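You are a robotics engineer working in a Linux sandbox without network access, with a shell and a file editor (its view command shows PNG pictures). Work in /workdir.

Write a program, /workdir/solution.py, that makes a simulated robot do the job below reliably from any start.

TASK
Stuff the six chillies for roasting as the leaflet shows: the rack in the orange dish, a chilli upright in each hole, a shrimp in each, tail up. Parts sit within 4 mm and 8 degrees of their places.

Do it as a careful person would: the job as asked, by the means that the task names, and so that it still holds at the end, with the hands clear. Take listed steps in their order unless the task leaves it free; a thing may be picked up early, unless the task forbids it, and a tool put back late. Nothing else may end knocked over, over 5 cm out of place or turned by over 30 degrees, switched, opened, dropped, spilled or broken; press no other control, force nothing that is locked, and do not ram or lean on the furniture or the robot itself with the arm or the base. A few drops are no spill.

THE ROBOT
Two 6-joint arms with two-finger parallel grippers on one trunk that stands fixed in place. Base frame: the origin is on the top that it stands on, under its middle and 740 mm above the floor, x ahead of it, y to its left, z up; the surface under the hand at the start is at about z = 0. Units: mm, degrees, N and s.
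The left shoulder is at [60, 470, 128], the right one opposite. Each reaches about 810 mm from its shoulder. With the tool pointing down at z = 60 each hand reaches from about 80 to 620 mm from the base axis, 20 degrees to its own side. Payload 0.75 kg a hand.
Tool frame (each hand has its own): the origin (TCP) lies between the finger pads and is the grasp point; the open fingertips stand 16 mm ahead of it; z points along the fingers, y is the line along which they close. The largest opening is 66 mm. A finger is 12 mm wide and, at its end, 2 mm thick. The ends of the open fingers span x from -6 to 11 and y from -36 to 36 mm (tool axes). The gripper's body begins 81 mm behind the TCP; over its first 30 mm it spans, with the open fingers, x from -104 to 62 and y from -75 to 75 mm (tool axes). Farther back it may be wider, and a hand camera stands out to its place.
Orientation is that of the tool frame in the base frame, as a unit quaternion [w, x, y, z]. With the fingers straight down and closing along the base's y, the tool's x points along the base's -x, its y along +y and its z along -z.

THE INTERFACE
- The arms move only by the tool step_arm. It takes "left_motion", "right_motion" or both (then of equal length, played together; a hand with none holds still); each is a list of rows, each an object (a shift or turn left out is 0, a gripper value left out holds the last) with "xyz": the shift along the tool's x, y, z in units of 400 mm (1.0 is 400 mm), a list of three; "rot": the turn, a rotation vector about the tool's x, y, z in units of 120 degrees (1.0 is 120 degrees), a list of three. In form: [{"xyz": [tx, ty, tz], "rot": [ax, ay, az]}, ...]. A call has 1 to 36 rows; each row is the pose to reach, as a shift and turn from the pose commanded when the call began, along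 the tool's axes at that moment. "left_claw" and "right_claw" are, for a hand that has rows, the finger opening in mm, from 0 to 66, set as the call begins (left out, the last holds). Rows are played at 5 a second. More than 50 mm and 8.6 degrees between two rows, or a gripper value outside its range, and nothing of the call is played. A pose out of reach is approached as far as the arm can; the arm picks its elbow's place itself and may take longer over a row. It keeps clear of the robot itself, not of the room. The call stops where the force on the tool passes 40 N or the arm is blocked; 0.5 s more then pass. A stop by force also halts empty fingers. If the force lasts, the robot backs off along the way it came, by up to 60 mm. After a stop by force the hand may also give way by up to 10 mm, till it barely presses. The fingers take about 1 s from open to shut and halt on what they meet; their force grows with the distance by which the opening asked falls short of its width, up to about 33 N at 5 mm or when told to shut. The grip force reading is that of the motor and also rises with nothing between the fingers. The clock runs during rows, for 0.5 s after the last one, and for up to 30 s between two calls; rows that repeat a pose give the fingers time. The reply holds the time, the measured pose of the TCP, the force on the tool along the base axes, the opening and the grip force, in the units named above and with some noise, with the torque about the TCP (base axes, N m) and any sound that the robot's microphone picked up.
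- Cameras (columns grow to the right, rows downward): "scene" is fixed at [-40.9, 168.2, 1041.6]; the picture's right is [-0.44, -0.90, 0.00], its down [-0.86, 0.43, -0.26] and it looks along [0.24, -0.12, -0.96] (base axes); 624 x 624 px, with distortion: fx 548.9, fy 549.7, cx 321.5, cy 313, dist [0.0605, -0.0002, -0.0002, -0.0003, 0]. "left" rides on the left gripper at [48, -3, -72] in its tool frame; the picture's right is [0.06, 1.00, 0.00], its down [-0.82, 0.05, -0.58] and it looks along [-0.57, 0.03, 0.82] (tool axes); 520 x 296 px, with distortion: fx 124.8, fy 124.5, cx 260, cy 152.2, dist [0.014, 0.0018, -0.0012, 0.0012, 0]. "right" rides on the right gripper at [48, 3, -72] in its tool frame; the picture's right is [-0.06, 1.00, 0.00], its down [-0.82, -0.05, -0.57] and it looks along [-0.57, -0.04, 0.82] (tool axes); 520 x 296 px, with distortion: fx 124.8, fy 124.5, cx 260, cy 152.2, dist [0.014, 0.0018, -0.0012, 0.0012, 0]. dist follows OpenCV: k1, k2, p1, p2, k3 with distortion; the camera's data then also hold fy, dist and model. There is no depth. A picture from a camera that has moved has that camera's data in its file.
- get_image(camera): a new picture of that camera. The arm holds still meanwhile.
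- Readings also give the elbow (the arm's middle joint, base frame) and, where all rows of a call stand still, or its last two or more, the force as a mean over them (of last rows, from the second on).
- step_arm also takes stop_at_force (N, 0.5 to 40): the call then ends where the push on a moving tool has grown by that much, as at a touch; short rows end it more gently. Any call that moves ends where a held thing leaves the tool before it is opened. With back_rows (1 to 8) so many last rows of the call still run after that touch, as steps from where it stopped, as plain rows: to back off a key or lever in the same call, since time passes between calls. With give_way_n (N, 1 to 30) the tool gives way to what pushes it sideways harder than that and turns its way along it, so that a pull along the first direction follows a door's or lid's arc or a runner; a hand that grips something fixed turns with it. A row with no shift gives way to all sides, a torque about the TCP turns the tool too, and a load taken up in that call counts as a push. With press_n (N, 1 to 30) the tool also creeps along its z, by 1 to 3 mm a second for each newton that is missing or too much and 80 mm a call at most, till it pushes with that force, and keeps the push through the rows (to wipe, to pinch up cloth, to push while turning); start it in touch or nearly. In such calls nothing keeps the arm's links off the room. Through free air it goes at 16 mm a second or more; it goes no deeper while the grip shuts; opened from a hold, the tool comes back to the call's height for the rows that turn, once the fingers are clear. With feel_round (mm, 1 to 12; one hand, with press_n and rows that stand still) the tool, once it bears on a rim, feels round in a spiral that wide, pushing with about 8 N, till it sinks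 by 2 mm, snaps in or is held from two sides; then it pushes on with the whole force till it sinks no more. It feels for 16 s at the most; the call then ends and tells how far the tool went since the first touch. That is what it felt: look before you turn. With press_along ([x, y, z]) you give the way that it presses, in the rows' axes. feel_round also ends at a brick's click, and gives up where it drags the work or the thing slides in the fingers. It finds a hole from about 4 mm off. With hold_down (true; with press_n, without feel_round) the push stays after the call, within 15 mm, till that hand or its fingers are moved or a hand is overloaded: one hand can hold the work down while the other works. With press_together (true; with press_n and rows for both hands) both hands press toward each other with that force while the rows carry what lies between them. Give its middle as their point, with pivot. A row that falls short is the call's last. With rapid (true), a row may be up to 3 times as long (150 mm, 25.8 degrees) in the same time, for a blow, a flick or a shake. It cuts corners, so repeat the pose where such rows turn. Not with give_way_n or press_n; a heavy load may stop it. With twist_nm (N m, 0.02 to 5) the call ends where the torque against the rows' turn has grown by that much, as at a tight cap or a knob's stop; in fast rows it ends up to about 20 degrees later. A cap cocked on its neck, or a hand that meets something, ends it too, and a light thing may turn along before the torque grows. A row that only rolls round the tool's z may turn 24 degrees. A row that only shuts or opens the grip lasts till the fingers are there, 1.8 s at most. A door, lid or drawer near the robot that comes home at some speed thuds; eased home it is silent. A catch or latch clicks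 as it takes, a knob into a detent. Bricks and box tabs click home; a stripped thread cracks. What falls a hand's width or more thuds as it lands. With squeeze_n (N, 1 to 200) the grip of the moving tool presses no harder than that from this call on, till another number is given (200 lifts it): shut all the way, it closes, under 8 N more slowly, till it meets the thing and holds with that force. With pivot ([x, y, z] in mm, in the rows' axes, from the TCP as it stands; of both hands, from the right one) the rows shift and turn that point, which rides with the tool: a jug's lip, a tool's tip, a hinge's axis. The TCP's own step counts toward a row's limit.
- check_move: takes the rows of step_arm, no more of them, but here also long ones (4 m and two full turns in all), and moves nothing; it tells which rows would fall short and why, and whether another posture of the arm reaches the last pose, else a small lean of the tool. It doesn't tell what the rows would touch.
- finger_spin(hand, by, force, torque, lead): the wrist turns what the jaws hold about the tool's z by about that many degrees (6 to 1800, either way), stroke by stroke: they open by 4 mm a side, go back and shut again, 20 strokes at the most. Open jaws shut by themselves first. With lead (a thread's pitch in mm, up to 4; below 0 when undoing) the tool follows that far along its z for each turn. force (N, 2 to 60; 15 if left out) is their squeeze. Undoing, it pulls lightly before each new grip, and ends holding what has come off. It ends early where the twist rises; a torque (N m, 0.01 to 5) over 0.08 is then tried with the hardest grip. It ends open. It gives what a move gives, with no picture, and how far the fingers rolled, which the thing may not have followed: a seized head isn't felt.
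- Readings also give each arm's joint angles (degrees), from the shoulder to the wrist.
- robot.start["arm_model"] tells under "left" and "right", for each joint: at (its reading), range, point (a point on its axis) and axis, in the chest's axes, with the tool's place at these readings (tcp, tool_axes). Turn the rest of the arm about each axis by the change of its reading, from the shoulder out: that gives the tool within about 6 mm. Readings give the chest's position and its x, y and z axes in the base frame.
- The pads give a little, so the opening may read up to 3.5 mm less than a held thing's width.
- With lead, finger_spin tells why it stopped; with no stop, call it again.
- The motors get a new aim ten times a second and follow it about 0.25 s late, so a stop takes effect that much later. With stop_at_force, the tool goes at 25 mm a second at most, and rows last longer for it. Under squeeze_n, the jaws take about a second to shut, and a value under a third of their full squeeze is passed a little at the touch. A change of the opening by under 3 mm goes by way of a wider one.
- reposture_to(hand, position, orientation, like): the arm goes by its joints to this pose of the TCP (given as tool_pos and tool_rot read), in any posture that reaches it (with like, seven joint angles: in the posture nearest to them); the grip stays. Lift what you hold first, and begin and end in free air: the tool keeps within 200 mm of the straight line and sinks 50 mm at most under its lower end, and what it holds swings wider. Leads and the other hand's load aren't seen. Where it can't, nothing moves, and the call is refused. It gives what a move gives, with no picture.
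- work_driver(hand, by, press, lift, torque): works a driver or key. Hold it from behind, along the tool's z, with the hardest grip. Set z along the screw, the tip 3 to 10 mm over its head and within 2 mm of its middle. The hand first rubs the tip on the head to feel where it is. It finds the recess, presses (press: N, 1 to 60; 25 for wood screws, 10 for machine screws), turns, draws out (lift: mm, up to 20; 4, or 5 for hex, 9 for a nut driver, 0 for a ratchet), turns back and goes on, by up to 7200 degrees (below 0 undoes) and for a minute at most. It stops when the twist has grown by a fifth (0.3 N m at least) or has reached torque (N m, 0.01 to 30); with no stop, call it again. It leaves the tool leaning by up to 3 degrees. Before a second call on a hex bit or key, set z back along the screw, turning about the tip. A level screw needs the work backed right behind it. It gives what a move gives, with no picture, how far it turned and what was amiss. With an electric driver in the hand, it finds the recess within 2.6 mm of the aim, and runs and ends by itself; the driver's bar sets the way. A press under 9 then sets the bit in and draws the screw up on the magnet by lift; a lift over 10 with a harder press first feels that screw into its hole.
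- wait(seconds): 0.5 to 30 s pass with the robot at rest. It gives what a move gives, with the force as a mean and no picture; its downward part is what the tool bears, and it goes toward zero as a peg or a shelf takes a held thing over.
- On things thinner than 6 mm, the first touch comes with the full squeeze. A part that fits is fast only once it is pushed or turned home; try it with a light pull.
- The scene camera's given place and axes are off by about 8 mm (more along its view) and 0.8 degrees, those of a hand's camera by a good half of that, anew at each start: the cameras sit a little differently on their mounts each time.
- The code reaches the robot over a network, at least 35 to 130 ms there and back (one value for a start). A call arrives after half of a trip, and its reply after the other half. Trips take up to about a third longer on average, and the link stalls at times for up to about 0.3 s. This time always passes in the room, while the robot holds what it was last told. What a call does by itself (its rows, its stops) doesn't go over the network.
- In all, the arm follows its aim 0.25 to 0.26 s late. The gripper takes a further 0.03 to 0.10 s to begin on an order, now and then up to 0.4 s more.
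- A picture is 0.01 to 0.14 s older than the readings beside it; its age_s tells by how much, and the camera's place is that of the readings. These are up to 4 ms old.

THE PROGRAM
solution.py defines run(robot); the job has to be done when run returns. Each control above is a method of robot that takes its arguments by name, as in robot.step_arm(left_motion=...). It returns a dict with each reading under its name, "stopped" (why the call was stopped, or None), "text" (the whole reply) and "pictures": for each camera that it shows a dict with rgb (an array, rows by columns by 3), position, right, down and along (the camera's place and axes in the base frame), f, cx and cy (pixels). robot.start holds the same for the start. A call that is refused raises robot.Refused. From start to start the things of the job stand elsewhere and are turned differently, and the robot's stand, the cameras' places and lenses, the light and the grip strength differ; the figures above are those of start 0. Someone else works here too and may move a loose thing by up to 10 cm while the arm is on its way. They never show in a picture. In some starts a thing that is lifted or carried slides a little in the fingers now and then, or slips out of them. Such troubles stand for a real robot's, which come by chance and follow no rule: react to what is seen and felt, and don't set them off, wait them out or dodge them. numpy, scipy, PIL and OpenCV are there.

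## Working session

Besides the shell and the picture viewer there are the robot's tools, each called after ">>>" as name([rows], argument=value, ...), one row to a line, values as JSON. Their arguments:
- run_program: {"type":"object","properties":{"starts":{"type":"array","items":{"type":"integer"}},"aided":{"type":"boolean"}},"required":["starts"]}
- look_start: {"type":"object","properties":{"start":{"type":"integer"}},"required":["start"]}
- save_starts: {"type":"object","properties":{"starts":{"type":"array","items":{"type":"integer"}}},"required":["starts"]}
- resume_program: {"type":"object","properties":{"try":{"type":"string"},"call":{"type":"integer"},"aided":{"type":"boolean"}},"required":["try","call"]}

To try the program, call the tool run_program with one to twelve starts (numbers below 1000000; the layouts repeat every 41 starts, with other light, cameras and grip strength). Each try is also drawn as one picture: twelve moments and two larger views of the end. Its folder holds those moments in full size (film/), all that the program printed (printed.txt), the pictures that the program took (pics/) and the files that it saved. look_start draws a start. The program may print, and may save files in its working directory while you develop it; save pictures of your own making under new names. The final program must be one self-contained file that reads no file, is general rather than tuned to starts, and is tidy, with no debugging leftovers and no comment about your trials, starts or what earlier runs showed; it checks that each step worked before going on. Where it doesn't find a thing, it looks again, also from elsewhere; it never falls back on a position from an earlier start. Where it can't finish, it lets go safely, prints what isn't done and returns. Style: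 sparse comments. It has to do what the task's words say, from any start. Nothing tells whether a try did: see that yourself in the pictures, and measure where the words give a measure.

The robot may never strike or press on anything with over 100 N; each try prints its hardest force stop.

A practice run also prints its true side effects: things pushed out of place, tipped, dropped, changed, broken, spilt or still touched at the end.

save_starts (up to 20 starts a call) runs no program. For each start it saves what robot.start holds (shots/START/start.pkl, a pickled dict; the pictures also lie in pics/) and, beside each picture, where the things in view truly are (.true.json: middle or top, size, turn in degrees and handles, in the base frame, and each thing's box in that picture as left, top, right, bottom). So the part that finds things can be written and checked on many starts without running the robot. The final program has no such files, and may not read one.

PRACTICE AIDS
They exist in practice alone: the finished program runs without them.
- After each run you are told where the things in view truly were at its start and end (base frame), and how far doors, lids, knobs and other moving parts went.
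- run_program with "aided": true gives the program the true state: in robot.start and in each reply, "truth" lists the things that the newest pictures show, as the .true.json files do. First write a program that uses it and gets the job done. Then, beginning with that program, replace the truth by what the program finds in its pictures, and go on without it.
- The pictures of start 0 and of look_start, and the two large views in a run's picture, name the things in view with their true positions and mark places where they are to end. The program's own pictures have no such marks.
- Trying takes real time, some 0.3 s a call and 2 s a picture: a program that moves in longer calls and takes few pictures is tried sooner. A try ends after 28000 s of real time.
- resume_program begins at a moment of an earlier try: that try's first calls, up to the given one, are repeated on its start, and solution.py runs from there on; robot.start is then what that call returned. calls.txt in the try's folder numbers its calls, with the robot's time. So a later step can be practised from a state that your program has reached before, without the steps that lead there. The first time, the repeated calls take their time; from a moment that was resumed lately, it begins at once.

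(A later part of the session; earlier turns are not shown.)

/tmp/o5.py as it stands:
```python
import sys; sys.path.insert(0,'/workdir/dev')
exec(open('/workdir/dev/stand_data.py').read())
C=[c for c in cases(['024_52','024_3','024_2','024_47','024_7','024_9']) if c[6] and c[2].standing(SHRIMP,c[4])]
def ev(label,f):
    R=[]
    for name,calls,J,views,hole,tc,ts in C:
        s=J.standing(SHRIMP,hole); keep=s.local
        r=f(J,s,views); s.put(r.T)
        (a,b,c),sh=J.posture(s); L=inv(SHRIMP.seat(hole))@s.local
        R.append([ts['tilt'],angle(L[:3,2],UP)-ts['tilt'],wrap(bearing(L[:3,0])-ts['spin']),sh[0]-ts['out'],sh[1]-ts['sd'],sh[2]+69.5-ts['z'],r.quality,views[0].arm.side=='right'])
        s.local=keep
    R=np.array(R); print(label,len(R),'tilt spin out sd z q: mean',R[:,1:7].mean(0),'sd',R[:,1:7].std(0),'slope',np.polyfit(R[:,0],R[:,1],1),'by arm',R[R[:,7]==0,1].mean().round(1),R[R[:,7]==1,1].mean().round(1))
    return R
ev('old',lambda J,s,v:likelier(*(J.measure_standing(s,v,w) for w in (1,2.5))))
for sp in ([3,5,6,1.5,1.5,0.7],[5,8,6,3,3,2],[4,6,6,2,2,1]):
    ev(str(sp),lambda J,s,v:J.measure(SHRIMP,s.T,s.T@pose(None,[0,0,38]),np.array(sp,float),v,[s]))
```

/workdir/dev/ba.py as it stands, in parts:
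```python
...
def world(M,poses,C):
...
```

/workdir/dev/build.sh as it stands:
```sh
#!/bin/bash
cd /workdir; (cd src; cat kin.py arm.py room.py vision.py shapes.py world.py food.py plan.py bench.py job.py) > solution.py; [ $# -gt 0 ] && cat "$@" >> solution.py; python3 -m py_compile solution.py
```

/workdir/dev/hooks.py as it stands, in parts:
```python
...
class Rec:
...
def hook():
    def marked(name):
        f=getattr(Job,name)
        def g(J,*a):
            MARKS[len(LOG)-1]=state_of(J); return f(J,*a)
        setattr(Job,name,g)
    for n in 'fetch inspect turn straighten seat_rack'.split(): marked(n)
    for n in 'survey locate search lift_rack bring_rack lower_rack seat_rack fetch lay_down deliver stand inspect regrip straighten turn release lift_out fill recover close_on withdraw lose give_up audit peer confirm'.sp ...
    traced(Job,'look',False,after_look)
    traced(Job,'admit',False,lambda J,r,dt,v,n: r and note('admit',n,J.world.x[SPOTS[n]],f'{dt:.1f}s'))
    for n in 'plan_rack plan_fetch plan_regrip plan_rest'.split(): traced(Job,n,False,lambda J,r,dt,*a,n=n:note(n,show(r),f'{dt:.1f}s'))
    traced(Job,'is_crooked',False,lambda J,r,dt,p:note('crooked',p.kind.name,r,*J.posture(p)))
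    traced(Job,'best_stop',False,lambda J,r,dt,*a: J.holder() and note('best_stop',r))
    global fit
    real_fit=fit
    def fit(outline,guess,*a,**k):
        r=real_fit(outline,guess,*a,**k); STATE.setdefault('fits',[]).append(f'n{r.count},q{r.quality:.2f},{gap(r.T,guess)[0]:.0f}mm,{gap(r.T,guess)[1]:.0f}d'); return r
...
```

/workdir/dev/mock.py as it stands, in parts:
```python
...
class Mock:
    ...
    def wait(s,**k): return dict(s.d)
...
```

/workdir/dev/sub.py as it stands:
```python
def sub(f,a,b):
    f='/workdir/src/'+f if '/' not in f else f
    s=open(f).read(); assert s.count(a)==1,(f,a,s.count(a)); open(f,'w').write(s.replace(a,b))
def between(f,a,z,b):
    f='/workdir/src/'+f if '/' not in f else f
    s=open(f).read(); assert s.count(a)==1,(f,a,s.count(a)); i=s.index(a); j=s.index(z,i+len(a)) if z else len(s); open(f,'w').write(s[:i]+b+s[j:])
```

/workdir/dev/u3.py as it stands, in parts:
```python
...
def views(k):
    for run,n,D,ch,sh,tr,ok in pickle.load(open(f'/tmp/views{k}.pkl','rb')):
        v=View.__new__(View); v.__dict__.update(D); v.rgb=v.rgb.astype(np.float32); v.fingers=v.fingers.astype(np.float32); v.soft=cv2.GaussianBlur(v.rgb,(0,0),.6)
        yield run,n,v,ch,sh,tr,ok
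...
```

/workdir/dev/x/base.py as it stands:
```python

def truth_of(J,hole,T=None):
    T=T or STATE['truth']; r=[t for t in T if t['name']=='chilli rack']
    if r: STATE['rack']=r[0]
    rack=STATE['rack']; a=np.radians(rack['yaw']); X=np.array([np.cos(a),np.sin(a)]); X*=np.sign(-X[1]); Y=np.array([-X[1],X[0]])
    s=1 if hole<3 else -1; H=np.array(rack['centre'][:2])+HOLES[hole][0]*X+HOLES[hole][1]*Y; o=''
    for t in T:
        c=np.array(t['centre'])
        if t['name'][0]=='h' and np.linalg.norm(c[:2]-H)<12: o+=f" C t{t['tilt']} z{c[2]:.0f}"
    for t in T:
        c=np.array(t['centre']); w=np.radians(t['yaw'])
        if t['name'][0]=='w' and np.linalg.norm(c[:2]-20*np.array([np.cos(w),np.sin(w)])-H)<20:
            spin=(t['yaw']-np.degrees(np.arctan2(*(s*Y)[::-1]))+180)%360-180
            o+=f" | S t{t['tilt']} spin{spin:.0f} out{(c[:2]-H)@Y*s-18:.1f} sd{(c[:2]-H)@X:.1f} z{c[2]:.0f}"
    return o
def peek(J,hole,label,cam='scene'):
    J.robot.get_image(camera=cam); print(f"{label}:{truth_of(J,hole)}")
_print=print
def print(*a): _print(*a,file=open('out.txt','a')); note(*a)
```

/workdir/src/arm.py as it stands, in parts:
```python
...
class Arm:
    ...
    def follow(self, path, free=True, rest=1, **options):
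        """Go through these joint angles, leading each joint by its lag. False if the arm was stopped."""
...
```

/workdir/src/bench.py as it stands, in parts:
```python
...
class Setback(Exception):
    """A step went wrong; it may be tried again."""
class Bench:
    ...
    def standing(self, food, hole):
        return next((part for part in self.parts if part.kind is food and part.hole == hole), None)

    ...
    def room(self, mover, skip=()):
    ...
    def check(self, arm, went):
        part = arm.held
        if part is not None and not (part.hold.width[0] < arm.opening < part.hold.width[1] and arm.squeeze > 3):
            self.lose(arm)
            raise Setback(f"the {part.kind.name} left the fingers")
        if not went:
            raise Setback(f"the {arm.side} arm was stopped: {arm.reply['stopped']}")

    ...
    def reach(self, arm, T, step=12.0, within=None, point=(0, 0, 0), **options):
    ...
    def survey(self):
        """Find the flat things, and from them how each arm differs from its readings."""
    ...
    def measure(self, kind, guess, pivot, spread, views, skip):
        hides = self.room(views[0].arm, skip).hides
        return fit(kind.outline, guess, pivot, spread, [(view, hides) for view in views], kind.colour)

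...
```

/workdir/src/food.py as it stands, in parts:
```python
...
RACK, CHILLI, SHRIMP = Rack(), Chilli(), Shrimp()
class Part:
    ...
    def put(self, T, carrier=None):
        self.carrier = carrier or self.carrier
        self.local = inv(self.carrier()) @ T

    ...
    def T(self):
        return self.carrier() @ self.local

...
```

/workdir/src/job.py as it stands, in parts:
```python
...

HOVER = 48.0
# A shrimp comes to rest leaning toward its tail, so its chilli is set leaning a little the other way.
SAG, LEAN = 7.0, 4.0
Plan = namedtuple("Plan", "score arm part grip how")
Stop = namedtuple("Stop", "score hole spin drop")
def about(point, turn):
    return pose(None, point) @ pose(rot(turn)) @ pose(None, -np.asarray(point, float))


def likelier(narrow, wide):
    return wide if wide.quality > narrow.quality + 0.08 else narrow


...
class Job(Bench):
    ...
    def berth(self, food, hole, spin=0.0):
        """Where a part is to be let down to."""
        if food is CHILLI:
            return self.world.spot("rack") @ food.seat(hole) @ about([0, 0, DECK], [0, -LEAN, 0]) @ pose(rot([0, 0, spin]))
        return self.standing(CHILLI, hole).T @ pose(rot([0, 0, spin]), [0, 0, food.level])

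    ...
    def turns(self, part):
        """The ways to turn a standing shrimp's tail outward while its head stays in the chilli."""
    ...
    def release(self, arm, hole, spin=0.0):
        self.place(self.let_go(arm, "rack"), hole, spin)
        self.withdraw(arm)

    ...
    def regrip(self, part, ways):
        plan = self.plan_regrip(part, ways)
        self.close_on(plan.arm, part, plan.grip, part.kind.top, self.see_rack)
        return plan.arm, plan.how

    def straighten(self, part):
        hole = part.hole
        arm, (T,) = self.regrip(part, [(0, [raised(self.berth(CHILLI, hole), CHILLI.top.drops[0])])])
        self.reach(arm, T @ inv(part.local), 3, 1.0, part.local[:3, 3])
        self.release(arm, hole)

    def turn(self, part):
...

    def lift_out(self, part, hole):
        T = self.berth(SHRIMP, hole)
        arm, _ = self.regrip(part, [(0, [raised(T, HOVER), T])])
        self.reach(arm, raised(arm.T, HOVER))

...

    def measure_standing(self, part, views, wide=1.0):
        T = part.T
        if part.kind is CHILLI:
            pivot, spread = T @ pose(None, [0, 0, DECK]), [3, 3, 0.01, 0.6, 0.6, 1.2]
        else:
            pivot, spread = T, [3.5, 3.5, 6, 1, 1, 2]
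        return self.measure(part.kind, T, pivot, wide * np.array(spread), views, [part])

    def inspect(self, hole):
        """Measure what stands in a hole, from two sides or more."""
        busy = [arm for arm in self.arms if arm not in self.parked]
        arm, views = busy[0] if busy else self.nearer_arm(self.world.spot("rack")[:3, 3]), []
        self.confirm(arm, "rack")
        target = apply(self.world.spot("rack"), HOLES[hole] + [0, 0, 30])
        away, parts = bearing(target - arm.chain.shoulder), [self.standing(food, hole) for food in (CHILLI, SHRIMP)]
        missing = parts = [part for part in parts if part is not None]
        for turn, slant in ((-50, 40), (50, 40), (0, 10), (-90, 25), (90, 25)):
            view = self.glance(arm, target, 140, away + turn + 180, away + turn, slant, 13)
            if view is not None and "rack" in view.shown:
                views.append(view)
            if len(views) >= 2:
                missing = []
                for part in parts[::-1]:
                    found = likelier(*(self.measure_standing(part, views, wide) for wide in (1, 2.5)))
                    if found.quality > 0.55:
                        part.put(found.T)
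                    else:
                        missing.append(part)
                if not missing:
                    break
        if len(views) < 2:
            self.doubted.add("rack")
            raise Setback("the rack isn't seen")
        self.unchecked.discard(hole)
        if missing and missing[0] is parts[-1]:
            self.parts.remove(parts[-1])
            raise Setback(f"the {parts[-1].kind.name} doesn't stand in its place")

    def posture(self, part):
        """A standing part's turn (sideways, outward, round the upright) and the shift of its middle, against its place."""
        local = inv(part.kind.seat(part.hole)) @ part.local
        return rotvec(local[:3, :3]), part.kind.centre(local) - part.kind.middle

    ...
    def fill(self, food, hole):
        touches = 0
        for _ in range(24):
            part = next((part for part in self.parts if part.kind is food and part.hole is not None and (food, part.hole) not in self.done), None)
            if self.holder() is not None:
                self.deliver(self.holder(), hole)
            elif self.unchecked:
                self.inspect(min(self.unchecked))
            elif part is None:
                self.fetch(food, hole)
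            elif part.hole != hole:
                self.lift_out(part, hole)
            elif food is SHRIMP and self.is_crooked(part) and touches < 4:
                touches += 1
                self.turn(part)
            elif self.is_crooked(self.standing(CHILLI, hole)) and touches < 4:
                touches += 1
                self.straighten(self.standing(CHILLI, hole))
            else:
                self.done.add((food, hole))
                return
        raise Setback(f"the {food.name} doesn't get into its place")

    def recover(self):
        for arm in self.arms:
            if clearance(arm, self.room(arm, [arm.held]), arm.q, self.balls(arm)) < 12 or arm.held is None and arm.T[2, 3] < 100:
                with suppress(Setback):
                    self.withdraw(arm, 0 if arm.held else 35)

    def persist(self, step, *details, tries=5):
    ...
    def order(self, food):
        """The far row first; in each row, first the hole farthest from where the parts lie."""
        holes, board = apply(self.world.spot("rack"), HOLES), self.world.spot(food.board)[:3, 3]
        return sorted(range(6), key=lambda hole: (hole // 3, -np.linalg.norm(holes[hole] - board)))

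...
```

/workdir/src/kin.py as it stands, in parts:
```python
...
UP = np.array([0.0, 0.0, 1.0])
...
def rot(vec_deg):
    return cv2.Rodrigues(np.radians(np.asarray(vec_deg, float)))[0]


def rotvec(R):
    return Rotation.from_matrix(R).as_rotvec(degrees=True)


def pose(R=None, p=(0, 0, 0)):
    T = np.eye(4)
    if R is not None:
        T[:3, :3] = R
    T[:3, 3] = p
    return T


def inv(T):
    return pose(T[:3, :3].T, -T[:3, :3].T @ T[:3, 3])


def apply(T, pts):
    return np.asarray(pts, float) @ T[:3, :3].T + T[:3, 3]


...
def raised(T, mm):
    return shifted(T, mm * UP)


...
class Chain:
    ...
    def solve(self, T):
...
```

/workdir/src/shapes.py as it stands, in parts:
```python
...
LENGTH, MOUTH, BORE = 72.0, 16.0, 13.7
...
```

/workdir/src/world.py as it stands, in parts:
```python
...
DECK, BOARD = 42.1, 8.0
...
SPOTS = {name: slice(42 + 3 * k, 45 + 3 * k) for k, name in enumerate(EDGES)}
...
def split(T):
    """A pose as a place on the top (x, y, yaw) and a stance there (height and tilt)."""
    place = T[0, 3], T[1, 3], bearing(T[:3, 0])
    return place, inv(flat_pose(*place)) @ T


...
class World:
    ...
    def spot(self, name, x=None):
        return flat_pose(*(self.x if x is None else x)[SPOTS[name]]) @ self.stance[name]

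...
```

```bash
cd /workdir; export OMP_NUM_THREADS=1; cat > /tmp/o6.py <<'E'
exec(open('/tmp/o5.py').read().split("ev('old'")[0])
def twice(sp,n=2,pz=38):
    def f(J,s,v):
        r=likelier(*(J.measure_standing(s,v,w) for w in (1,2.5)))
        hides=J.room(v[0].arm,[s]).hides
        for _ in range(n): r=fit(SHRIMP.outline,r.T,r.T@pose(None,[0,0,pz]),sp,[(x,hides) for x in v],None,False)
        return r
    return f
R=ev('twice',twice([5,8,6,3,3,2]))
ev('4x',twice([5,8,6,3,3,2],4))
ev('z fixed',twice([5,8,6,3,3,0.3],3))
print(np.c_[R[:,0],R[:,1].round(1),R[:,7]][np.argsort(R[:,0])].T)
E
python3 /tmp/o6.py
```

```text
twice 54 tilt spin out sd z q: mean [-0.22 -0.23 -0.03 -0.19 -0.15  0.84] sd [1.17 0.8  0.56 0.67 0.38 0.05] slope [-0.18  1.71] by arm 0.1 -0.4
4x 54 tilt spin out sd z q: mean [-0.24 -0.24 -0.02 -0.2  -0.16  0.84] sd [1.19 0.82 0.56 0.67 0.38 0.05] slope [-0.18  1.64] by arm 0.1 -0.5
z fixed 54 tilt spin out sd z q: mean [-0.13 -0.24 -0.03 -0.18 -0.09  0.84] sd [1.24 0.79 0.56 0.68 0.43 0.05] slope [-0.27  2.74] by arm 0.2 -0.4
[[ 4.   5.   5.   6.   6.   7.   7.   7.   7.   8.   8.   8.   8.   8.   8.   9.   9.   9.   9.   9.  10.  10.  10.  11.  11.  11.  11.  11.  11.  11.  11.  11.  11.  11.  12.  12.  12.  12.  12.
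  12.  12.  13.  13.  13.  14.  14.  15.  15.  15.  15.  15.  16.  16.  16. ]
 [-0.8  1.1  2.1  0.7  1.1 -0.4  0.5  1.  -0.1  1.7  0.8  0.4 -0.8 -0.2 -1.3  0.   1.   1.   0.1  1.4  0.2 -0.3 -0.9  0.3 -1.2 -0.8  0.4  0.3  1.5 -1.1 -1.9 -0.8 -0.3  0.6 -1.3  0.8 -1.6 -0.6 -0.1
  -1.9 -0.5 -0.2  0.6 -1.3  0.2 -5.1 -1.3 -1.  -1.2 -0.5  0.7 -1.6 -0.6 -1. ]
 [ 0.   0.   1.   0.   1.   0.   1.   0.   1.   0.   0.   1.   1.   0.   0.   1.   1.   0.   1.   0.   0.   1.   0.   1.   1.   1.   0.   1.   0.   0.   1.   0.   0.   1.   1.   1.   1.   0.   0.
   0.   1.   1.   1.   1.   1.   1.   1.   1.   1.   1.   0.   1.   1.   1. ]]
```

```bash
cd /workdir; cat dev/sub.py; python3 - <<'E'
exec(open('/workdir/dev/sub.py').read())
f='/workdir/src/job.py'
sub(f,'''HOVER = 48.0
# A shrimp comes to rest leaning toward its tail, so its chilli is set leaning a little the other way.
SAG, LEAN = 7.0, 4.0
''','''HOVER, PLAY = 48.0, 1.3
# A shrimp comes to rest against the mouth, leaning toward its tail. It leans least with its head set toward
# that side too, and it is nearest to its place if the chilli leans a little the other way.
SAG, LEAN, NESTLED = 7.0, 4.5, pose(rot([0, 3, 0]), [2.3, 0, 0])
LIFT, DROP = 4.0, 0.3
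''')
between(f,'    def straighten(self, part):','    def lift_out(self','''    def straighten(self, hole):
        part, T = self.standing(CHILLI, hole), self.berth(CHILLI, hole)
        arm, _ = self.regrip(part, [(0, [raised(T, LIFT)])])
        grip, tip, shrimp = inv(part.local), part.local[:3, 3], self.standing(SHRIMP, hole)
        inside = None if shrimp is None else inv(part.T) @ shrimp.T
        self.reach(arm, raised(part.T, LIFT) @ grip)
        self.reach(arm, raised(T, LIFT) @ grip, 3, 0.8, tip)
        self.reach(arm, raised(T, DROP) @ grip, 2, 0.8, tip, free=False)
        if shrimp is not None:
            shrimp.put(T @ inside)
        self.release(arm, hole)

    def nestle(self, hole):
        part = self.standing(SHRIMP, hole)
        arm, poses = self.regrip(part, list(self.turns(part)))
        grip, head, T = inv(part.local), part.local[:3, 3], self.berth(SHRIMP, hole) @ NESTLED
        self.reach(arm, poses[1] @ grip, 6, 1.5, head)
        path = [arm.solve(T @ grip, 1.0) for T in poses[2:]]
        if any(q is None for q in path):
            raise Setback(f"the {arm.side} arm doesn't reach")
        self.check(arm, arm.follow(path))
        self.reach(arm, raised(T, 6) @ grip, 5, 0.8, head)
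        self.reach(arm, raised(T, 0.5) @ grip, 2, free=False)
        self.release(arm, hole)

''')
between(f,'    def measure_standing(self','    def inspect(self','''    def measure_standing(self, part, views):
        level, spread = (DECK, [3, 3, 0.01, 1, 1, 1.2]) if part.kind is CHILLI else (20, [3.5, 4, 6, 1.5, 1.5, 2])
        pivot, hides = pose(None, [0, 0, level]), self.room(views[0].arm, [part]).hides
        found = likelier(*(self.measure(part.kind, part.T, part.T @ pivot, wide * np.array(spread), views, [part]) for wide in (1, 2.5)))
        for _ in range(2):
            found = fit(part.kind.outline, found.T, found.T @ pivot, 1.5 * np.array(spread), [(view, hides) for view in views], part.kind.colour, False)
        return found

    def rest_chilli(self, part):
        """A chilli stands on its tip and leans on the edge of its hole; where its mouth is tells how."""
        seat = self.world.spot("rack") @ CHILLI.seat(part.hole)
        mouth = apply(inv(seat) @ part.T, [0, 0, LENGTH])
        if mouth[2] < LENGTH + 2:
            load = (mouth + [3 * (self.standing(SHRIMP, part.hole) is not None), 0, 0]) * [1, 1, 0]
            waist = PLAY * load / max(np.linalg.norm(load), PLAY)
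            slope = np.degrees(np.cross(UP, mouth - waist) / (LENGTH - DECK))
            part.put(seat @ pose(None, waist) @ about([0, 0, DECK], slope))

''')
sub(f,'''                    found = likelier(*(self.measure_standing(part, views, wide) for wide in (1, 2.5)))
                    if found.quality > 0.55:
                        part.put(found.T)
''','''                    found = self.measure_standing(part, views)
                    if found.quality > 0.55:
                        part.put(found.T)
                        if part.kind is CHILLI:
                            self.rest_chilli(part)
''')
sub(f,'self.turn(part)','self.nestle(hole)')
sub(f,'self.straighten(self.standing(CHILLI, hole))','self.straighten(hole)')
E
cat > dev/x/e2.py <<'E'

def est(J,hole):
    c,s=J.standing(CHILLI,hole),J.standing(SHRIMP,hole); L=inv(CHILLI.seat(hole))@c.local
    o=f"tip{L[:3,3]} C{J.posture(c)[0][:2]}"
    if s: o+=f" S{J.posture(s)[0]} c{J.posture(s)[1]} r{rotvec((inv(c.T)@s.T)[:3,:3])[:2]}"
    return o
def report(J,hole,label):
    J.inspect(hole); print(f"{label:22s}{truth_of(J,hole)} || {est(J,hole)}")
LISTS=[[('n',3,2.3),('s',4.5,4,.3,12),('s',0,4,.3,12),('s',4.5,4,1.5,12),('n',3,2.3),('s',6,4,.3,12),('s',0,4,.3,25),('s',7.5,4,.3,25),('n',3,3.3)],
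       [('n',3,2.3),('s',4.5,4,.3,25),('s',0,4,.3,12),('s',6,7,.3,12),('n',1,3),('s',4.5,4,-1,12),('s',0,4,.3,12),('s',7.5,4,.3,12),('n',3,3.3)]]
LIMIT=560
def real_run(robot):
    global LEAN,LIFT,DROP,NESTLED
    J=Job(robot); J.survey()
    for food in (CHILLI,SHRIMP): J.persist(J.search,food)
    if not J.persist(J.seat_rack): return
    k=int(J.world.x[SPOTS['shrimp board']][0])
    hole=J.order(SHRIMP)[(1,2,4,5)[k%4]]
    J.is_crooked=lambda p: p.kind is CHILLI and J.posture(p)[1][2]>3
    J.persist(J.fill,CHILLI,hole); print('hole',hole,'empty',truth_of(J,hole),'||',est(J,hole))
    J.persist(J.fill,SHRIMP,hole); print('dropped',truth_of(J,hole),'||',est(J,hole))
    for v in LISTS[int(J.world.x[SPOTS['shrimp board']][1]>0)]:
        try:
            if v[0]=='n': NESTLED=pose(rot([0,v[1],0]),[v[2],0,0]); J.nestle(hole)
            else: LEAN,LIFT,DROP,CHILLI.top.squeeze=v[1:]; J.straighten(hole)
            report(J,hole,str(v).replace(' ',''))
        except Setback as e: print('setback',e); J.recover(); J.inspect(hole)
    J.robot.wait(seconds=30); J.robot.wait(seconds=30); report(J,hole,'wait')
E
sed -i "s/'fetch inspect turn straighten seat_rack'/'fetch inspect nestle straighten seat_rack'/; s/regrip straighten turn release/regrip straighten nestle release/" dev/hooks.py
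dev/build.sh dev/hooks.py dev/x/base.py dev/x/e2.py && echo ok
```

```text
def sub(f,a,b):
    f='/workdir/src/'+f if '/' not in f else f
    s=open(f).read(); assert s.count(a)==1,(f,a,s.count(a)); open(f,'w').write(s.replace(a,b))
def between(f,a,z,b):
    f='/workdir/src/'+f if '/' not in f else f
    s=open(f).read(); assert s.count(a)==1,(f,a,s.count(a)); i=s.index(a); j=s.index(z,i+len(a)) if z else len(s); open(f,'w').write(s[:i]+b+s[j:])
ok
```

>>> run_program(starts=[3,47,7,9,52,1], aided=true)

```text
start 3: the program ran to its end; ended at 615 s after 313 calls; force stops 0; side effects: none; picture: runs/025_start3/film.png
truly, at the start (base frame, mm): roasting dish middle [273.0, 72.0, 13.0], turned -105.0 degrees; chilli rack middle [442.0, 82.0, 35.0], turned -89.0 degrees; hollow chilli middle [184.0, 462.0, 21.0], turned -152.0 degrees; whole shrimp middle [268.0, -183.0, 16.0], turned -170.0 degrees; hollow chilli middle [174.0, 347.0, 21.0], turned -166.0 degrees; whole shrimp middle [271.0, -298.0, 16.0], turned 176.0 degrees; hollow chilli middle [258.0, 455.0, 21.0], turned -169.0 degrees; whole shrimp middle [342.0, -181.0, 16.0], turned 173.0 degrees; hollow chilli middle [247.0, 340.0, 21.0], turned -155.0 degrees; whole shrimp middle [345.0, -297.0, 16.0], turned -173.0 degrees; hollow chilli middle [332.0, 449.0, 21.0], turned -153.0 degrees; whole shrimp middle [416.0, -179.0, 16.0], turned -171.0 degrees; hollow chilli middle [321.0, 333.0, 21.0], turned -164.0 degrees; whole shrimp middle [419.0, -295.0, 16.0], turned 178.0 degrees; chilli board middle [253.0, 398.0, 4.0], turned -95.0 degrees; shrimp board middle [343.0, -239.0, 4.0], turned -88.0 degrees
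truly, at the end (base frame, mm): roasting dish middle [273.0, 72.0, 13.0], turned -105.0 degrees; chilli rack middle [274.0, 69.0, 39.0], turned -104.0 degrees; hollow chilli middle [184.0, 462.0, 21.0], turned -152.0 degrees; whole shrimp middle [268.0, -183.0, 16.0], turned -170.0 degrees; hollow chilli middle [304.0, 62.0, 40.0], turned -32.0 degrees; whole shrimp middle [326.0, 57.0, 68.0], turned -14.0 degrees; hollow chilli middle [258.0, 455.0, 21.0], turned -169.0 degrees; whole shrimp middle [342.0, -181.0, 16.0], turned 173.0 degrees; hollow chilli middle [247.0, 340.0, 21.0], turned -155.0 degrees; whole shrimp middle [345.0, -297.0, 16.0], turned -173.0 degrees; hollow chilli middle [332.0, 449.0, 21.0], turned -153.0 degrees; whole shrimp middle [416.0, -179.0, 16.0], turned -171.0 degrees; hollow chilli middle [321.0, 333.0, 21.0], turned -164.0 degrees; whole shrimp middle [419.0, -295.0, 16.0], turned 178.0 degrees; shrimp board middle [343.0, -239.0, 4.0], turned -88.0 degrees; chilli leaflet middle [620.0, 110.0, 133.0], turned -92.0 degrees

start 47: the program ran to its end; ended at 208 s after 110 calls; force stops 0; side effects: none; picture: runs/025_start47/film.png
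truly, at the start (base frame, mm): roasting dish middle [266.0, 116.0, 13.0], turned -91.0 degrees; chilli rack middle [429.0, 90.0, 35.0], turned -78.0 degrees; hollow chilli middle [259.0, 504.0, 21.0], turned -159.0 degrees; whole shrimp middle [212.0, -125.0, 16.0], turned 165.0 degrees; hollow chilli middle [235.0, 391.0, 21.0], turned -173.0 degrees; whole shrimp middle [166.0, -231.0, 16.0], turned 151.0 degrees; hollow chilli middle [332.0, 489.0, 21.0], turned -176.0 degrees; whole shrimp middle [280.0, -154.0, 16.0], turned 148.0 degrees; hollow chilli middle [307.0, 375.0, 21.0], turned -162.0 degrees; whole shrimp middle [234.0, -260.0, 16.0], turned 162.0 degrees; hollow chilli middle [404.0, 473.0, 21.0], turned -160.0 degrees; whole shrimp middle [348.0, -183.0, 16.0], turned 164.0 degrees; hollow chilli middle [380.0, 360.0, 21.0], turned -171.0 degrees; whole shrimp middle [302.0, -290.0, 16.0], turned 153.0 degrees; shrimp board middle [257.0, -207.0, 4.0], turned -113.0 degrees; chilli leaflet middle [634.0, 68.0, 133.0], turned -90.0 degrees
truly, at the end (base frame, mm): roasting dish middle [266.0, 116.0, 13.0], turned -91.0 degrees; chilli rack middle [267.0, 115.0, 39.0], turned -91.0 degrees; hollow chilli middle [237.0, 114.0, 40.0], turned 31.0 degrees; whole shrimp middle [212.0, -125.0, 16.0], turned 165.0 degrees; hollow chilli middle [235.0, 391.0, 21.0], turned -173.0 degrees; whole shrimp middle [166.0, -231.0, 16.0], turned 151.0 degrees; hollow chilli middle [332.0, 489.0, 21.0], turned -176.0 degrees; whole shrimp middle [280.0, -154.0, 16.0], turned 148.0 degrees; hollow chilli middle [307.0, 375.0, 21.0], turned -162.0 degrees; whole shrimp middle [234.0, -260.0, 16.0], turned 162.0 degrees; hollow chilli middle [404.0, 473.0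, 21.0], turned -160.0 degrees; whole shrimp middle [348.0, -183.0, 16.0], turned 164.0 degrees; hollow chilli middle [380.0, 360.0, 21.0], turned -171.0 degrees; whole shrimp middle [302.0, -290.0, 16.0], turned 153.0 degrees; shrimp board middle [257.0, -207.0, 4.0], turned -113.0 degrees; chilli board middle [320.0, 432.0, 4.0], turned -102.0 degrees

start 7: the program ran to its end; ended at 604 s after 303 calls; force stops 0; side effects: none; picture: runs/025_start7/film.png
truly, at the start (base frame, mm): roasting dish middle [302.0, -41.0, 13.0], turned 91.0 degrees; chilli rack middle [450.0, -40.0, 35.0], turned -88.0 degrees; hollow chilli middle [278.0, 335.0, 21.0], turned -143.0 degrees; whole shrimp middle [284.0, -273.0, 16.0], turned 175.0 degrees; hollow chilli middle [288.0, 219.0, 21.0], turned -157.0 degrees; whole shrimp middle [258.0, -386.0, 16.0], turned 161.0 degrees; hollow chilli middle [352.0, 341.0, 21.0], turned -160.0 degrees; whole shrimp middle [356.0, -289.0, 16.0], turned 158.0 degrees; hollow chilli middle [361.0, 225.0, 21.0], turned -146.0 degrees; whole shrimp middle [331.0, -402.0, 16.0], turned 172.0 degrees; hollow chilli middle [426.0, 347.0, 21.0], turned -144.0 degrees; whole shrimp middle [429.0, -306.0, 16.0], turned 174.0 degrees; hollow chilli middle [435.0, 231.0, 21.0], turned -155.0 degrees; whole shrimp middle [403.0, -419.0, 16.0], turned 163.0 degrees; shrimp board middle [344.0, -346.0, 4.0], turned -103.0 degrees; chilli board middle [357.0, 283.0, 4.0], turned -85.0 degrees
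truly, at the end (base frame, mm): roasting dish middle [302.0, -41.0, 13.0], turned 91.0 degrees; chilli rack middle [301.0, -40.0, 39.0], turned -90.0 degrees; hollow chilli middle [278.0, 335.0, 21.0], turned -143.0 degrees; whole shrimp middle [285.0, -273.0, 16.0], turned 175.0 degrees; hollow chilli middle [288.0, 219.0, 21.0], turned -157.0 degrees; whole shrimp middle [248.0, -96.0, 67.0], turned 179.0 degrees; hollow chilli middle [270.0, -98.0, 40.0], turned -52.0 degrees; whole shrimp middle [357.0, -289.0, 16.0], turned 158.0 degrees; hollow chilli middle [361.0, 225.0, 21.0], turned -146.0 degrees; whole shrimp middle [332.0, -402.0, 16.0], turned 172.0 degrees; hollow chilli middle [426.0, 347.0, 21.0], turned -144.0 degrees; whole shrimp middle [429.0, -306.0, 16.0], turned 174.0 degrees; hollow chilli middle [435.0, 231.0, 21.0], turned -155.0 degrees; whole shrimp middle [404.0, -419.0, 16.0], turned 163.0 degrees; shrimp board middle [345.0, -346.0, 4.0], turned -103.0 degrees; chilli board middle [357.0, 283.0, 4.0], turned -85.0 degrees

start 9: the program ran to its end; ended at 487 s after 233 calls; force stops 0; side effects: none; picture: runs/025_start9/film.png
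truly, at the start (base frame, mm): roasting dish middle [211.0, -23.0, 13.0], turned -95.0 degrees; chilli rack middle [394.0, -25.0, 35.0], turned 91.0 degrees; hollow chilli middle [210.0, 354.0, 21.0], turned -159.0 degrees; whole shrimp middle [243.0, -268.0, 16.0], turned 179.0 degrees; hollow chilli middle [187.0, 240.0, 21.0], turned -173.0 degrees; whole shrimp middle [225.0, -383.0, 16.0], turned 165.0 degrees; hollow chilli middle [283.0, 339.0, 21.0], turned -176.0 degrees; whole shrimp middle [316.0, -280.0, 16.0], turned 162.0 degrees; hollow chilli middle [260.0, 226.0, 21.0], turned -162.0 degrees; whole shrimp middle [298.0, -394.0, 16.0], turned 176.0 degrees; hollow chilli middle [355.0, 325.0, 21.0], turned -160.0 degrees; whole shrimp middle [389.0, -292.0, 16.0], turned 178.0 degrees; hollow chilli middle [332.0, 211.0, 21.0], turned -171.0 degrees; whole shrimp middle [371.0, -406.0, 16.0], turned 167.0 degrees; chilli board middle [271.0, 283.0, 4.0], turned -101.0 degrees; shrimp board middle [307.0, -337.0, 4.0], turned -99.0 degrees
truly, at the end (base frame, mm): roasting dish middle [211.0, -23.0, 13.0], turned -95.0 degrees; chilli rack middle [210.0, -23.0, 39.0], turned 85.0 degrees; hollow chilli middle [210.0, 354.0, 21.0], turned -159.0 degrees; whole shrimp middle [243.0, -267.0, 16.0], turned 179.0 degrees; hollow chilli middle [187.0, 240.0, 21.0], turned -173.0 degrees; whole shrimp middle [224.0, -382.0, 16.0], turned 165.0 degrees; hollow chilli middle [181.0, -20.0, 40.0], turned -155.0 degrees; whole shrimp middle [316.0, -279.0, 16.0], turned 162.0 degrees; hollow chilli middle [260.0, 226.0, 21.0], turned -162.0 degrees; whole shrimp middle [161.0, -16.0, 69.0], turned -177.0 degrees; hollow chilli middle [355.0, 325.0,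 21.0], turned -160.0 degrees; whole shrimp middle [389.0, -291.0, 16.0], turned 178.0 degrees; hollow chilli middle [332.0, 211.0, 21.0], turned -171.0 degrees; whole shrimp middle [370.0, -406.0, 16.0], turned 167.0 degrees; shrimp board middle [306.0, -337.0, 4.0], turned -99.0 degrees; chilli board middle [271.0, 283.0, 4.0], turned -101.0 degrees

start 52: the program ran to its end; ended at 607 s after 314 calls; force stops 0; side effects: none; picture: runs/025_start52/film.png
truly, at the start (base frame, mm): roasting dish middle [247.0, 16.0, 13.0], turned -94.0 degrees; chilli rack middle [411.0, -13.0, 35.0], turned -100.0 degrees; hollow chilli middle [257.0, 344.0, 21.0], turned -138.0 degrees; whole shrimp middle [209.0, -256.0, 16.0], turned -174.0 degrees; hollow chilli middle [275.0, 229.0, 21.0], turned -152.0 degrees; whole shrimp middle [206.0, -372.0, 16.0], turned 172.0 degrees; hollow chilli middle [330.0, 355.0, 21.0], turned -155.0 degrees; whole shrimp middle [283.0, -258.0, 16.0], turned 169.0 degrees; hollow chilli middle [348.0, 241.0, 21.0], turned -141.0 degrees; whole shrimp middle [280.0, -374.0, 16.0], turned -177.0 degrees; hollow chilli middle [403.0, 367.0, 21.0], turned -139.0 degrees; whole shrimp middle [357.0, -260.0, 16.0], turned -175.0 degrees; hollow chilli middle [421.0, 252.0, 21.0], turned -150.0 degrees; whole shrimp middle [354.0, -376.0, 16.0], turned 174.0 degrees; chilli board middle [339.0, 298.0, 4.0], turned -81.0 degrees; shrimp board middle [281.0, -316.0, 4.0], turned -92.0 degrees
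truly, at the end (base frame, mm): roasting dish middle [247.0, 16.0, 13.0], turned -94.0 degrees; chilli rack middle [246.0, 17.0, 39.0], turned -94.0 degrees; hollow chilli middle [257.0, 344.0, 21.0], turned -138.0 degrees; whole shrimp middle [194.0, 22.0, 69.0], turned 175.0 degrees; hollow chilli middle [275.0, 229.0, 21.0], turned -152.0 degrees; whole shrimp middle [206.0, -372.0, 16.0], turned 172.0 degrees; hollow chilli middle [216.0, 19.0, 40.0], turned -164.0 degrees; whole shrimp middle [283.0, -258.0, 16.0], turned 169.0 degrees; hollow chilli middle [348.0, 241.0, 21.0], turned -141.0 degrees; whole shrimp middle [280.0, -374.0, 16.0], turned -177.0 degrees; hollow chilli middle [403.0, 367.0, 21.0], turned -139.0 degrees; whole shrimp middle [357.0, -260.0, 16.0], turned -175.0 degrees; hollow chilli middle [421.0, 252.0, 21.0], turned -150.0 degrees; whole shrimp middle [354.0, -376.0, 16.0], turned 174.0 degrees; chilli board middle [339.0, 298.0, 4.0], turned -81.0 degrees; shrimp board middle [281.0, -316.0, 4.0], turned -92.0 degrees

start 1: the program ran to its end; ended at 629 s after 317 calls; force stops 0; side effects: none; picture: runs/025_start1/film.png
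truly, at the start (base frame, mm): roasting dish middle [212.0, 68.0, 13.0], turned 67.0 degrees; chilli rack middle [395.0, 74.0, 35.0], turned -91.0 degrees; hollow chilli middle [257.0, 452.0, 21.0], turned -160.0 degrees; whole shrimp middle [171.0, -213.0, 16.0], turned -163.0 degrees; hollow chilli middle [231.0, 339.0, 21.0], turned -174.0 degrees; whole shrimp middle [189.0, -328.0, 16.0], turned -177.0 degrees; hollow chilli middle [329.0, 435.0, 21.0], turned -177.0 degrees; whole shrimp middle [244.0, -202.0, 16.0], turned -180.0 degrees; hollow chilli middle [303.0, 322.0, 21.0], turned -163.0 degrees; whole shrimp middle [262.0, -316.0, 16.0], turned -166.0 degrees; hollow chilli middle [401.0, 418.0, 21.0], turned -161.0 degrees; whole shrimp middle [317.0, -190.0, 16.0], turned -164.0 degrees; hollow chilli middle [375.0, 305.0, 21.0], turned -172.0 degrees; whole shrimp middle [335.0, -305.0, 16.0], turned -175.0 degrees; chilli board middle [316.0, 378.0, 4.0], turned -103.0 degrees; chilli leaflet middle [575.0, 70.0, 133.0], turned -90.0 degrees
truly, at the end (base frame, mm): roasting dish middle [212.0, 68.0, 13.0], turned 67.0 degrees; chilli rack middle [211.0, 70.0, 39.0], turned -113.0 degrees; hollow chilli middle [257.0, 452.0, 21.0], turned -160.0 degrees; whole shrimp middle [171.0, -214.0, 16.0], turned -163.0 degrees; hollow chilli middle [239.0, 59.0, 40.0], turned -48.0 degrees; whole shrimp middle [190.0, -328.0, 16.0], turned -177.0 degrees; hollow chilli middle [329.0, 435.0, 21.0], turned -177.0 degrees; whole shrimp middle [244.0, -202.0, 16.0], turned -180.0 degrees; hollow chilli middle [303.0, 322.0, 21.0], turned -163.0 degrees; whole shrimp middle [263.0, -316.0, 16.0], turned -166.0 degrees; hollow chilli middle [401.0,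 418.0, 21.0], turned -161.0 degrees; whole shrimp middle [317.0, -190.0, 16.0], turned -164.0 degrees; hollow chilli middle [375.0, 305.0, 21.0], turned -172.0 degrees; whole shrimp middle [259.0, 50.0, 69.0], turned -24.0 degrees; shrimp board middle [254.0, -259.0, 4.0], turned -81.0 degrees; chilli leaflet middle [575.0, 70.0, 133.0], turned -90.0 degrees
```

```bash
cd /workdir; for s in 3 47 7 9 52 1; do echo == $s; cat runs/025_start$s/out.txt | sed 's/  */ /g; s/ z40//' | cut -c1-190; tail -3 runs/025_start$s/printed.txt | cut -c1-200; done
```

```text
== 3
hole 1 empty C t3 || tip[-0.9 0.2 0. ] C[0. 0.]
dropped C t2 | S t15 spin-6 out0.3 sd-4.6 z72 || tip[ 2.7 -0.8 0. ] C[-1.8 -2.1] S[-13.5 -3.1 -7. ] c[1.1 4.6 2.8] r[-11.8 -1. ]
('n',3,2.3) C t0 | S t1 spin-1 out4.7 sd0.5 z70 || tip[0.5 0.4 0. ] C[0.8 1.1] S[ 0.3 0.8 -0.2] c[ 4.3 -0.6 -0. ] r[-0.5 -0.3]
('s',4.5,4,0.3,12) C t5 | S t5 spin-1 out-1.4 sd1.0 z72 || tip[ 4.4 -0.2 0.2] C[ 0. -5.7] S[-1.9 -4.8 -1.5] c[-2.2 -1.2 1.7] r[-2. 0.9]
('s',0,4,0.3,12) C t3 | S t8 spin-3 out6.8 sd1.0 z67 || tip[-1.8 0.6 0.1] C[1. 4.1] S[-0.8 8.3 -2.6] c[ 5.9 -1. -2.3] r[-1.6 4.1]
('s',4.5,4,1.5,12) C t3 | S t3 spin-3 out-0.4 sd0.8 z71 || tip[5. 0.1 0.2] C[-0.1 -5.1] S[-1.1 -1.4 -2.9] c[-1.9 -0.7 1.5] r[-1.1 3.7]
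('n',3,2.3) C t2 | S t5 spin0 out5.6 sd0.3 z69 || tip[-1.7 0.5 0.1] C[0.8 4.1] S[1. 4.4 0.3] c[ 5.9 -0.2 -1.4] r[0.1 0.3]
('s',6,4,0.3,12) C t6 | S t6 spin-1 out-1.6 sd0.0 z72 || tip[ 3.1 -0.3 0.2] C[ 0. -5.7] S[-1.3 -6.7 -0.4] c[-3. -0.5 2.1] r[-1.3 -0.9]
('s',0,4,0.3,25) C t3 | S t7 spin-1 out6.6 sd0.0 z68 || tip[-2.3 -0.5 0.2] C[-0.8 4.9] S[-1. 6.7 0.7] c[ 6.4 1.1 -1.9] r[-0.3 1.8]
('s',7.5,4,0.3,25) C t6 | S t6 spin-1 out-2.9 sd-0.7 z72 || tip[3.3 0.3 0.2] C[-0. -5.7] S[-2.1 -6.3 -0.9] c[-3.4 -0.2 1.9] r[-2.1 -0.6]
('n',3,3.3) C t2 | S t7 spin0 out6.4 sd-0.9 z68 || tip[-1.8 0.1 0.1] C[0.1 4.3] S[0.7 7.2 1.3] c[ 6.5 1.5 -1.8] r[0.5 2.9]
wait C t2 | S t7 spin0 out6.4 sd-0.9 z68 || tip[-1.6 0. 0.1] C[0.1 3.9] S[1.6 6.3 2. ] c[ 6.7 2. -1.6] r[1.5 2.4]
calls 314 t 615.0
== 47
hole 4 empty C t0 || tip[0.8 0.9 0. ] C[-0.1 0.1]
, food, hole, grip, hold, hold.drops[:2]).score
 ~~~~~~~~~~~~~~^^^^^^^^^^^^^^^^^^^^^^^^^^^^^^^^^^^^^^^^^^^^^^^^^^^^^^^^^^^^^^
 File "solution.py", line 2173, in g
 try: r=f(self,*a,**k)
 ~^^^^^^^^^^^^^
 File "solution.py", line 1835, in best_stop
 stop = max([stop, *(s._replace(score=min(s.score, -30) - 15) for s in self.stops(arm, room, food, other, grip, hold, drops))])
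 ^^^^^^^^^^^^^^^^^^^^^^^^^^^^^^^^^^^^^^^^^^^^^^^^^^^^^^^^^^^^^^^^^^^^^^^^^^^^^^^^^^^^^^^^^^^^^^^^^^^^^^^^^^^^^^^^^^
 File "solution.py", line 1835, in <genexpr>
 stop = max([stop, *(s._replace(score=min(s.score, -30) - 15) for s in self.stops(arm, room, food, other, grip, hold, drops))])
 ~~~~~~~~~~^^^^^^^^^^^^^^^^^^^^^^^^^^^^^^^^^^^^^^^^^^^
 File "solution.py", line 1821, in stops
 T, cost = self.berth(food, hole, spin), 0
 ~~~~~~~~~~^^^^^^^^^^^^^^^^^^
 File "solution.py", line 1816, in berth
 return self.standing(CHILLI, hole).T @ pose(rot([0, 0, spin]), [0, 0, food.level])
 ^^^^^^^^^^^^^^^^^^^^^^^^^^^^^
AttributeError: 'NoneType' object has no attribute 'T'

calls 111 t 207.4
== 7
hole 5 empty C t0 || tip[0.9 0.9 0. ] C[0. 0.]
dropped C t3 | S t15 spin81 out-22.7 sd16.6 z73 || tip[ 3.9 -0.5 0.2] C[ 0. -5.7] S[ -3.9 -15.8 78.5] c[-22.7 17.2 3.6] r[ -0. -10.9]
('n',3,2.3) C t0 | S t7 spin5 out5.0 sd2.1 z68 || tip[ 1.1 -0.2 0. ] C[-0.3 0.3] S[1.2 6.2 6.4] c[ 5.7 2.8 -1.5] r[1.5 5.9]
('s',4.5,4,0.3,12) C t0 | S t7 spin5 out6.0 sd2.1 z68 || tip[1. 0.1 0. ] C[0.2 0.4] S[0.5 7.3 4.2] c[ 5.7 1.7 -1.4] r[0.3 6.9]
('s',0,4,0.3,12) C t2 | S t9 spin4 out6.0 sd1.1 z67 || tip[-0.3 0.2 0. ] C[0.4 2.1] S[0.2 9. 4.4] c[ 6.2 1.5 -1.9] r[-0.3 6.9]
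('s',4.5,4,1.5,12) C t0 | S t7 spin3 out6.0 sd1.1 z68 || tip[0.7 0.3 0. ] C[0.6 0.8] S[1.2 6.2 4.4] c[ 5.8 1.5 -1.2] r[0.6 5.4]
('n',3,2.3) C t2 | S t5 spin-1 out6.0 sd-1.9 z68 || tip[-0.9 0.6 0.1] C[1. 3.] S[ 0.4 5.3 -1.9] c[ 6. -2. -1.3] r[-0.6 2.2]
('s',6,4,0.3,12) C t6 | S t6 spin-2 out-2.0 sd-2.8 z72 || tip[ 3.8 -0.9 0.2] C[ 0.4 -5.9] S[ 1. -6.2 -2.1] c[-1.3 -3.2 2.7] r[ 0.5 -0.3]
('s',0,4,0.3,25) C t4 | S t10 spin1 out7.0 sd-1.9 z67 || tip[-2.1 1.1 0.2] C[1.8 4.6] S[1.6 8.3 0.9] c[ 7.2 -1.8 -2.6] r[-0.3 3.8]
('s',7.5,4,0.3,25) C t6 | S t16 spin2 out-9.0 sd-1.0 z74 || tip[ 4.1 -0.3 0.3] C[ 1.2 -6.3] S[ -2.4 -14.6 -1.7] c[-8.2 -3.2 5.9] r[-3.6 -8.3]
('n',3,3.3) C t0 | S t10 spin-1 out6.0 sd-1.0 z67 || tip[-0.7 0.7 0.1] C[1.2 2.7] S[ 5.9 10.3 -2.4] c[ 6.1 -2. -2.2] r[4.8 7.6]
wait C t0 | S t10 spin-1 out6.0 sd-1.0 z67 || tip[-0.3 0.6 0. ] C[1.1 2.2] S[ 6.8 12.2 -2.6] c[ 5.9 -1.9 -2.4] r[ 5.8 10. ]
calls 304 t 603.8
== 9
hole 4 empty C t1 || tip[0.1 0.5 0. ] C[0. 0.]
dropped C t0 | S t13 spin-91 out-12.5 sd-16.1 z73 || tip[0.8 0.2 0. ] C[0.3 0.7] S[ 1.7 9.3 -90.5] c[-18.2 -22.4 -9.8] r[2. 8.5]
setback no way to grip the shrimp from above
setback no way to grip the chilli from above
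setback no way to grip the chilli from above
setback no way to grip the chilli from above
setback no way to grip the shrimp from above
setback no way to grip the chilli from above
('s',0,4,0.3,25) C t4 | S t17 spin-71 out-7.5 sd-20.3 z65 || tip[0.5 1.1 0. ] C[2. 1.1] S[ -6.5 15.9 -84.3] c[-13.9 -18.8 -8.1] r[-7.3 13.6]
('s',7.5,4,0.3,25) C t5 | S t16 spin-64 out-11.9 sd-22.0 z65 || tip[3.9 1.5 0.2] C[ 3.7 -5. ] S[ 5.5 5.5 -70.2] c[-13.4 -20.9 -5.6] r[-0.9 7.5]
('n',3,3.3) C t6 | S t6 spin8 out2.4 sd-2.7 z69 || tip[3.5 1.9 0.2] C[ 4.3 -4.2] S[1.6 3.7 6.8] c[ 2.1 -2.6 -0.9] r[-2.4 8.2]
wait C t6 | S t6 spin8 out2.4 sd-2.7 z69 || tip[3.5 2. 0.2] C[ 4.4 -4.1] S[2. 5.8 7.7] c[ 2.2 -2.3 -0.8] r[-2.1 10.2]
calls 234 t 487.3
== 52
Setback: the rack left the fingers.
hole 4 empty C t5 || tip[2.7 0.1 0.2] C[ 0.1 -5.5]
dropped C t3 | S t12 spin-141 out-31.8 sd-17.0 z70 || tip[4.2 0.2 0.2] C[ 2. -5.2] S[ -5.9 14.7 -140.3] c[-31.7 -17.6 0.5] r[-13.1 14.6]
('n',3,2.3) C t4 | S t11 spin1 out6.3 sd-2.3 z67 || tip[-1.1 1.4 0.1] C[2.4 3.2] S[ 4.7 10.6 0.5] c[ 5.8 -2.3 -3.2] r[2.3 7.4]
('s',4.5,4,0.3,12) C t2 | S t7 spin0 out4.3 sd-2.4 z68 || tip[2. 1.4 0.1] C[ 2.8 -1.2] S[4. 7.2 0.5] c[ 4.2 -3.4 -1.8] r[1.2 8.5]
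('s',0,4,0.3,12) C t4 | S t12 spin-1 out6.2 sd-1.3 z66 || tip[-1.7 -0.6 0.1] C[-1. 4.] S[ 0.3 13.5 -1.3] c[ 6.2 -1.7 -3.8] r[1.3 9.5]
('s',4.5,4,1.5,12) C t4 | S t4 spin0 out1.3 sd-2.6 z69 || tip[ 4.4 -1. 0.2] C[ 0. -5.7] S[2.9 3.6 0.8] c[ 1.5 -2. -0.2] r[2.9 9.3]
('n',3,2.3) C t0 | S t4 spin-1 out5.2 sd-1.4 z69 || tip[0.8 0.1 0. ] C[0.2 0.7] S[ 1.2 5.2 -1.8] c[ 4.8 -1.9 -0.9] r[1. 4.5]
('s',6,4,0.3,12) C t6 | S t6 spin-1 out-2.8 sd-1.9 z72 || tip[ 3.6 -0.5 0.3] C[ 0.5 -6.3] S[ 2. -7.3 0.2] c[-2.1 -2.4 2.7] r[ 1.5 -1. ]
('s',0,4,0.3,25) C t2 | S t7 spin0 out5.2 sd-1.4 z68 || tip[-0.2 0.7 0. ] C[1.3 2. ] S[2.2 5.3 0.2] c[ 5.5 -1.6 -1.9] r[0.9 3.4]
('s',7.5,4,0.3,25) C t6 | S t1 spin0 out0.3 sd-2.7 z70 || tip[ 3.6 -0.7 0.2] C[ 0.4 -6.1] S[ 1.6 -0. 0. ] c[ 0.4 -2.7 0.8] r[1.2 6.1]
('n',3,3.3) C t0 | S t3 spin-1 out5.2 sd-1.4 z69 || tip[0.6 0.4 0. ] C[0.7 0.9] S[ 1.7 4. -1.5] c[ 4.9 -1.4 -0.6] r[0.9 3. ]
wait C t0 | S t3 spin-1 out5.2 sd-1.4 z69 || tip[0.7 0.4 0. ] C[0.8 0.8] S[ 1.1 3.9 -1.6] c[ 5. -1.7 -0.7] r[0.3 3. ]
calls 315 t 607.0
== 1
hole 1 empty C t1 || tip[0.3 0.4 0. ] C[0. 0.]
Setback: the right arm doesn't reach.
dropped C t4 | S t16 spin57 out-14.4 sd-20.4 z71 || tip[4.2 0.1 0.2] C[-1.6 -5.4] S[-12.9 -10.8 56.9] c[-13.6 20.4 1.3] r[-8.8 -6.7]
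('n',3,2.3) C t0 | S t7 spin-1 out5.0 sd-0.3 z68 || tip[1. 0.1 0. ] C[0.2 0.4] S[ 1. 6.9 -0.9] c[ 5.5 -0.1 -1.6] r[0.8 6.5]
('s',4.5,4,0.3,12) C t4 | S t3 spin-2 out1.5 sd-1.0 z70 || tip[4.9 0.5 0.2] C[ 0. -5.7] S[-0.1 2.6 -0.9] c[1.9 1.7 0.1] r[-0.2 8.3]
('s',0,4,0.3,12) C t4 | S t11 spin-1 out5.5 sd-1.7 z66 || tip[-1.4 -0.9 0.1] C[-1.6 3.7] S[ 0.3 11.1 -0.4] c[ 6.3 2.4 -3.3] r[1.8 7.4]
('s',4.5,4,1.5,12) C t0 | S t8 spin-1 out5.0 sd-0.3 z68 || tip[ 1.1 -0.2 0. ] C[-0.3 0.3] S[ 1.4 8. -0.6] c[ 5.2 1.5 -1.7] r[1.7 7.7]
('n',3,2.3) C t0 | S t4 spin-1 out5.4 sd0.6 z69 || tip[ 0.9 -0.2 0. ] C[-0.4 0.6] S[-0.7 4.4 -0.4] c[ 5.3 -0.3 -1. ] r[-0.3 3.8]
('s',6,4,0.3,12) C t5 | S t5 spin-1 out-1.8 sd1.5 z72 || tip[ 3.8 -0. 0.2] C[-0. -5.7] S[ 0.5 -4.9 -0.3] c[-1.4 -0.4 1.9] r[0.5 0.8]
('s',0,4,0.3,25) C t2 | S t8 spin-2 out5.8 sd1.5 z67 || tip[-0.4 -0. 0. ] C[-0. 2.3] S[ 0.7 8.7 -1.4] c[ 6.1 -0.8 -2.4] r[0.7 6.3]
('s',7.5,4,0.3,25) C t5 | S t5 spin-3 out-1.8 sd1.5 z71 || tip[3.4 0.1 0.2] C[-0. -5.7] S[ 1.6 -4.9 -2.6] c[-2.4 -0.7 1.6] r[1.5 0.8]
('n',3,3.3) C t0 | S t3 spin-1 out5.0 sd-0.3 z69 || tip[ 1.2 -0.5 0. ] C[-1. 0.1] S[ 0.3 3.8 -0.7] c[ 4.9 0.5 -0.7] r[1.2 3.7]
wait C t0 | S t3 spin-1 out5.0 sd-0.3 z69 || tip[ 1.2 -0.4 0. ] C[-0.8 0.2] S[ 0.2 2.8 -0.7] c[ 5. 0.4 -0.6] r[1. 2.6]
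calls 318 t 629.3
```

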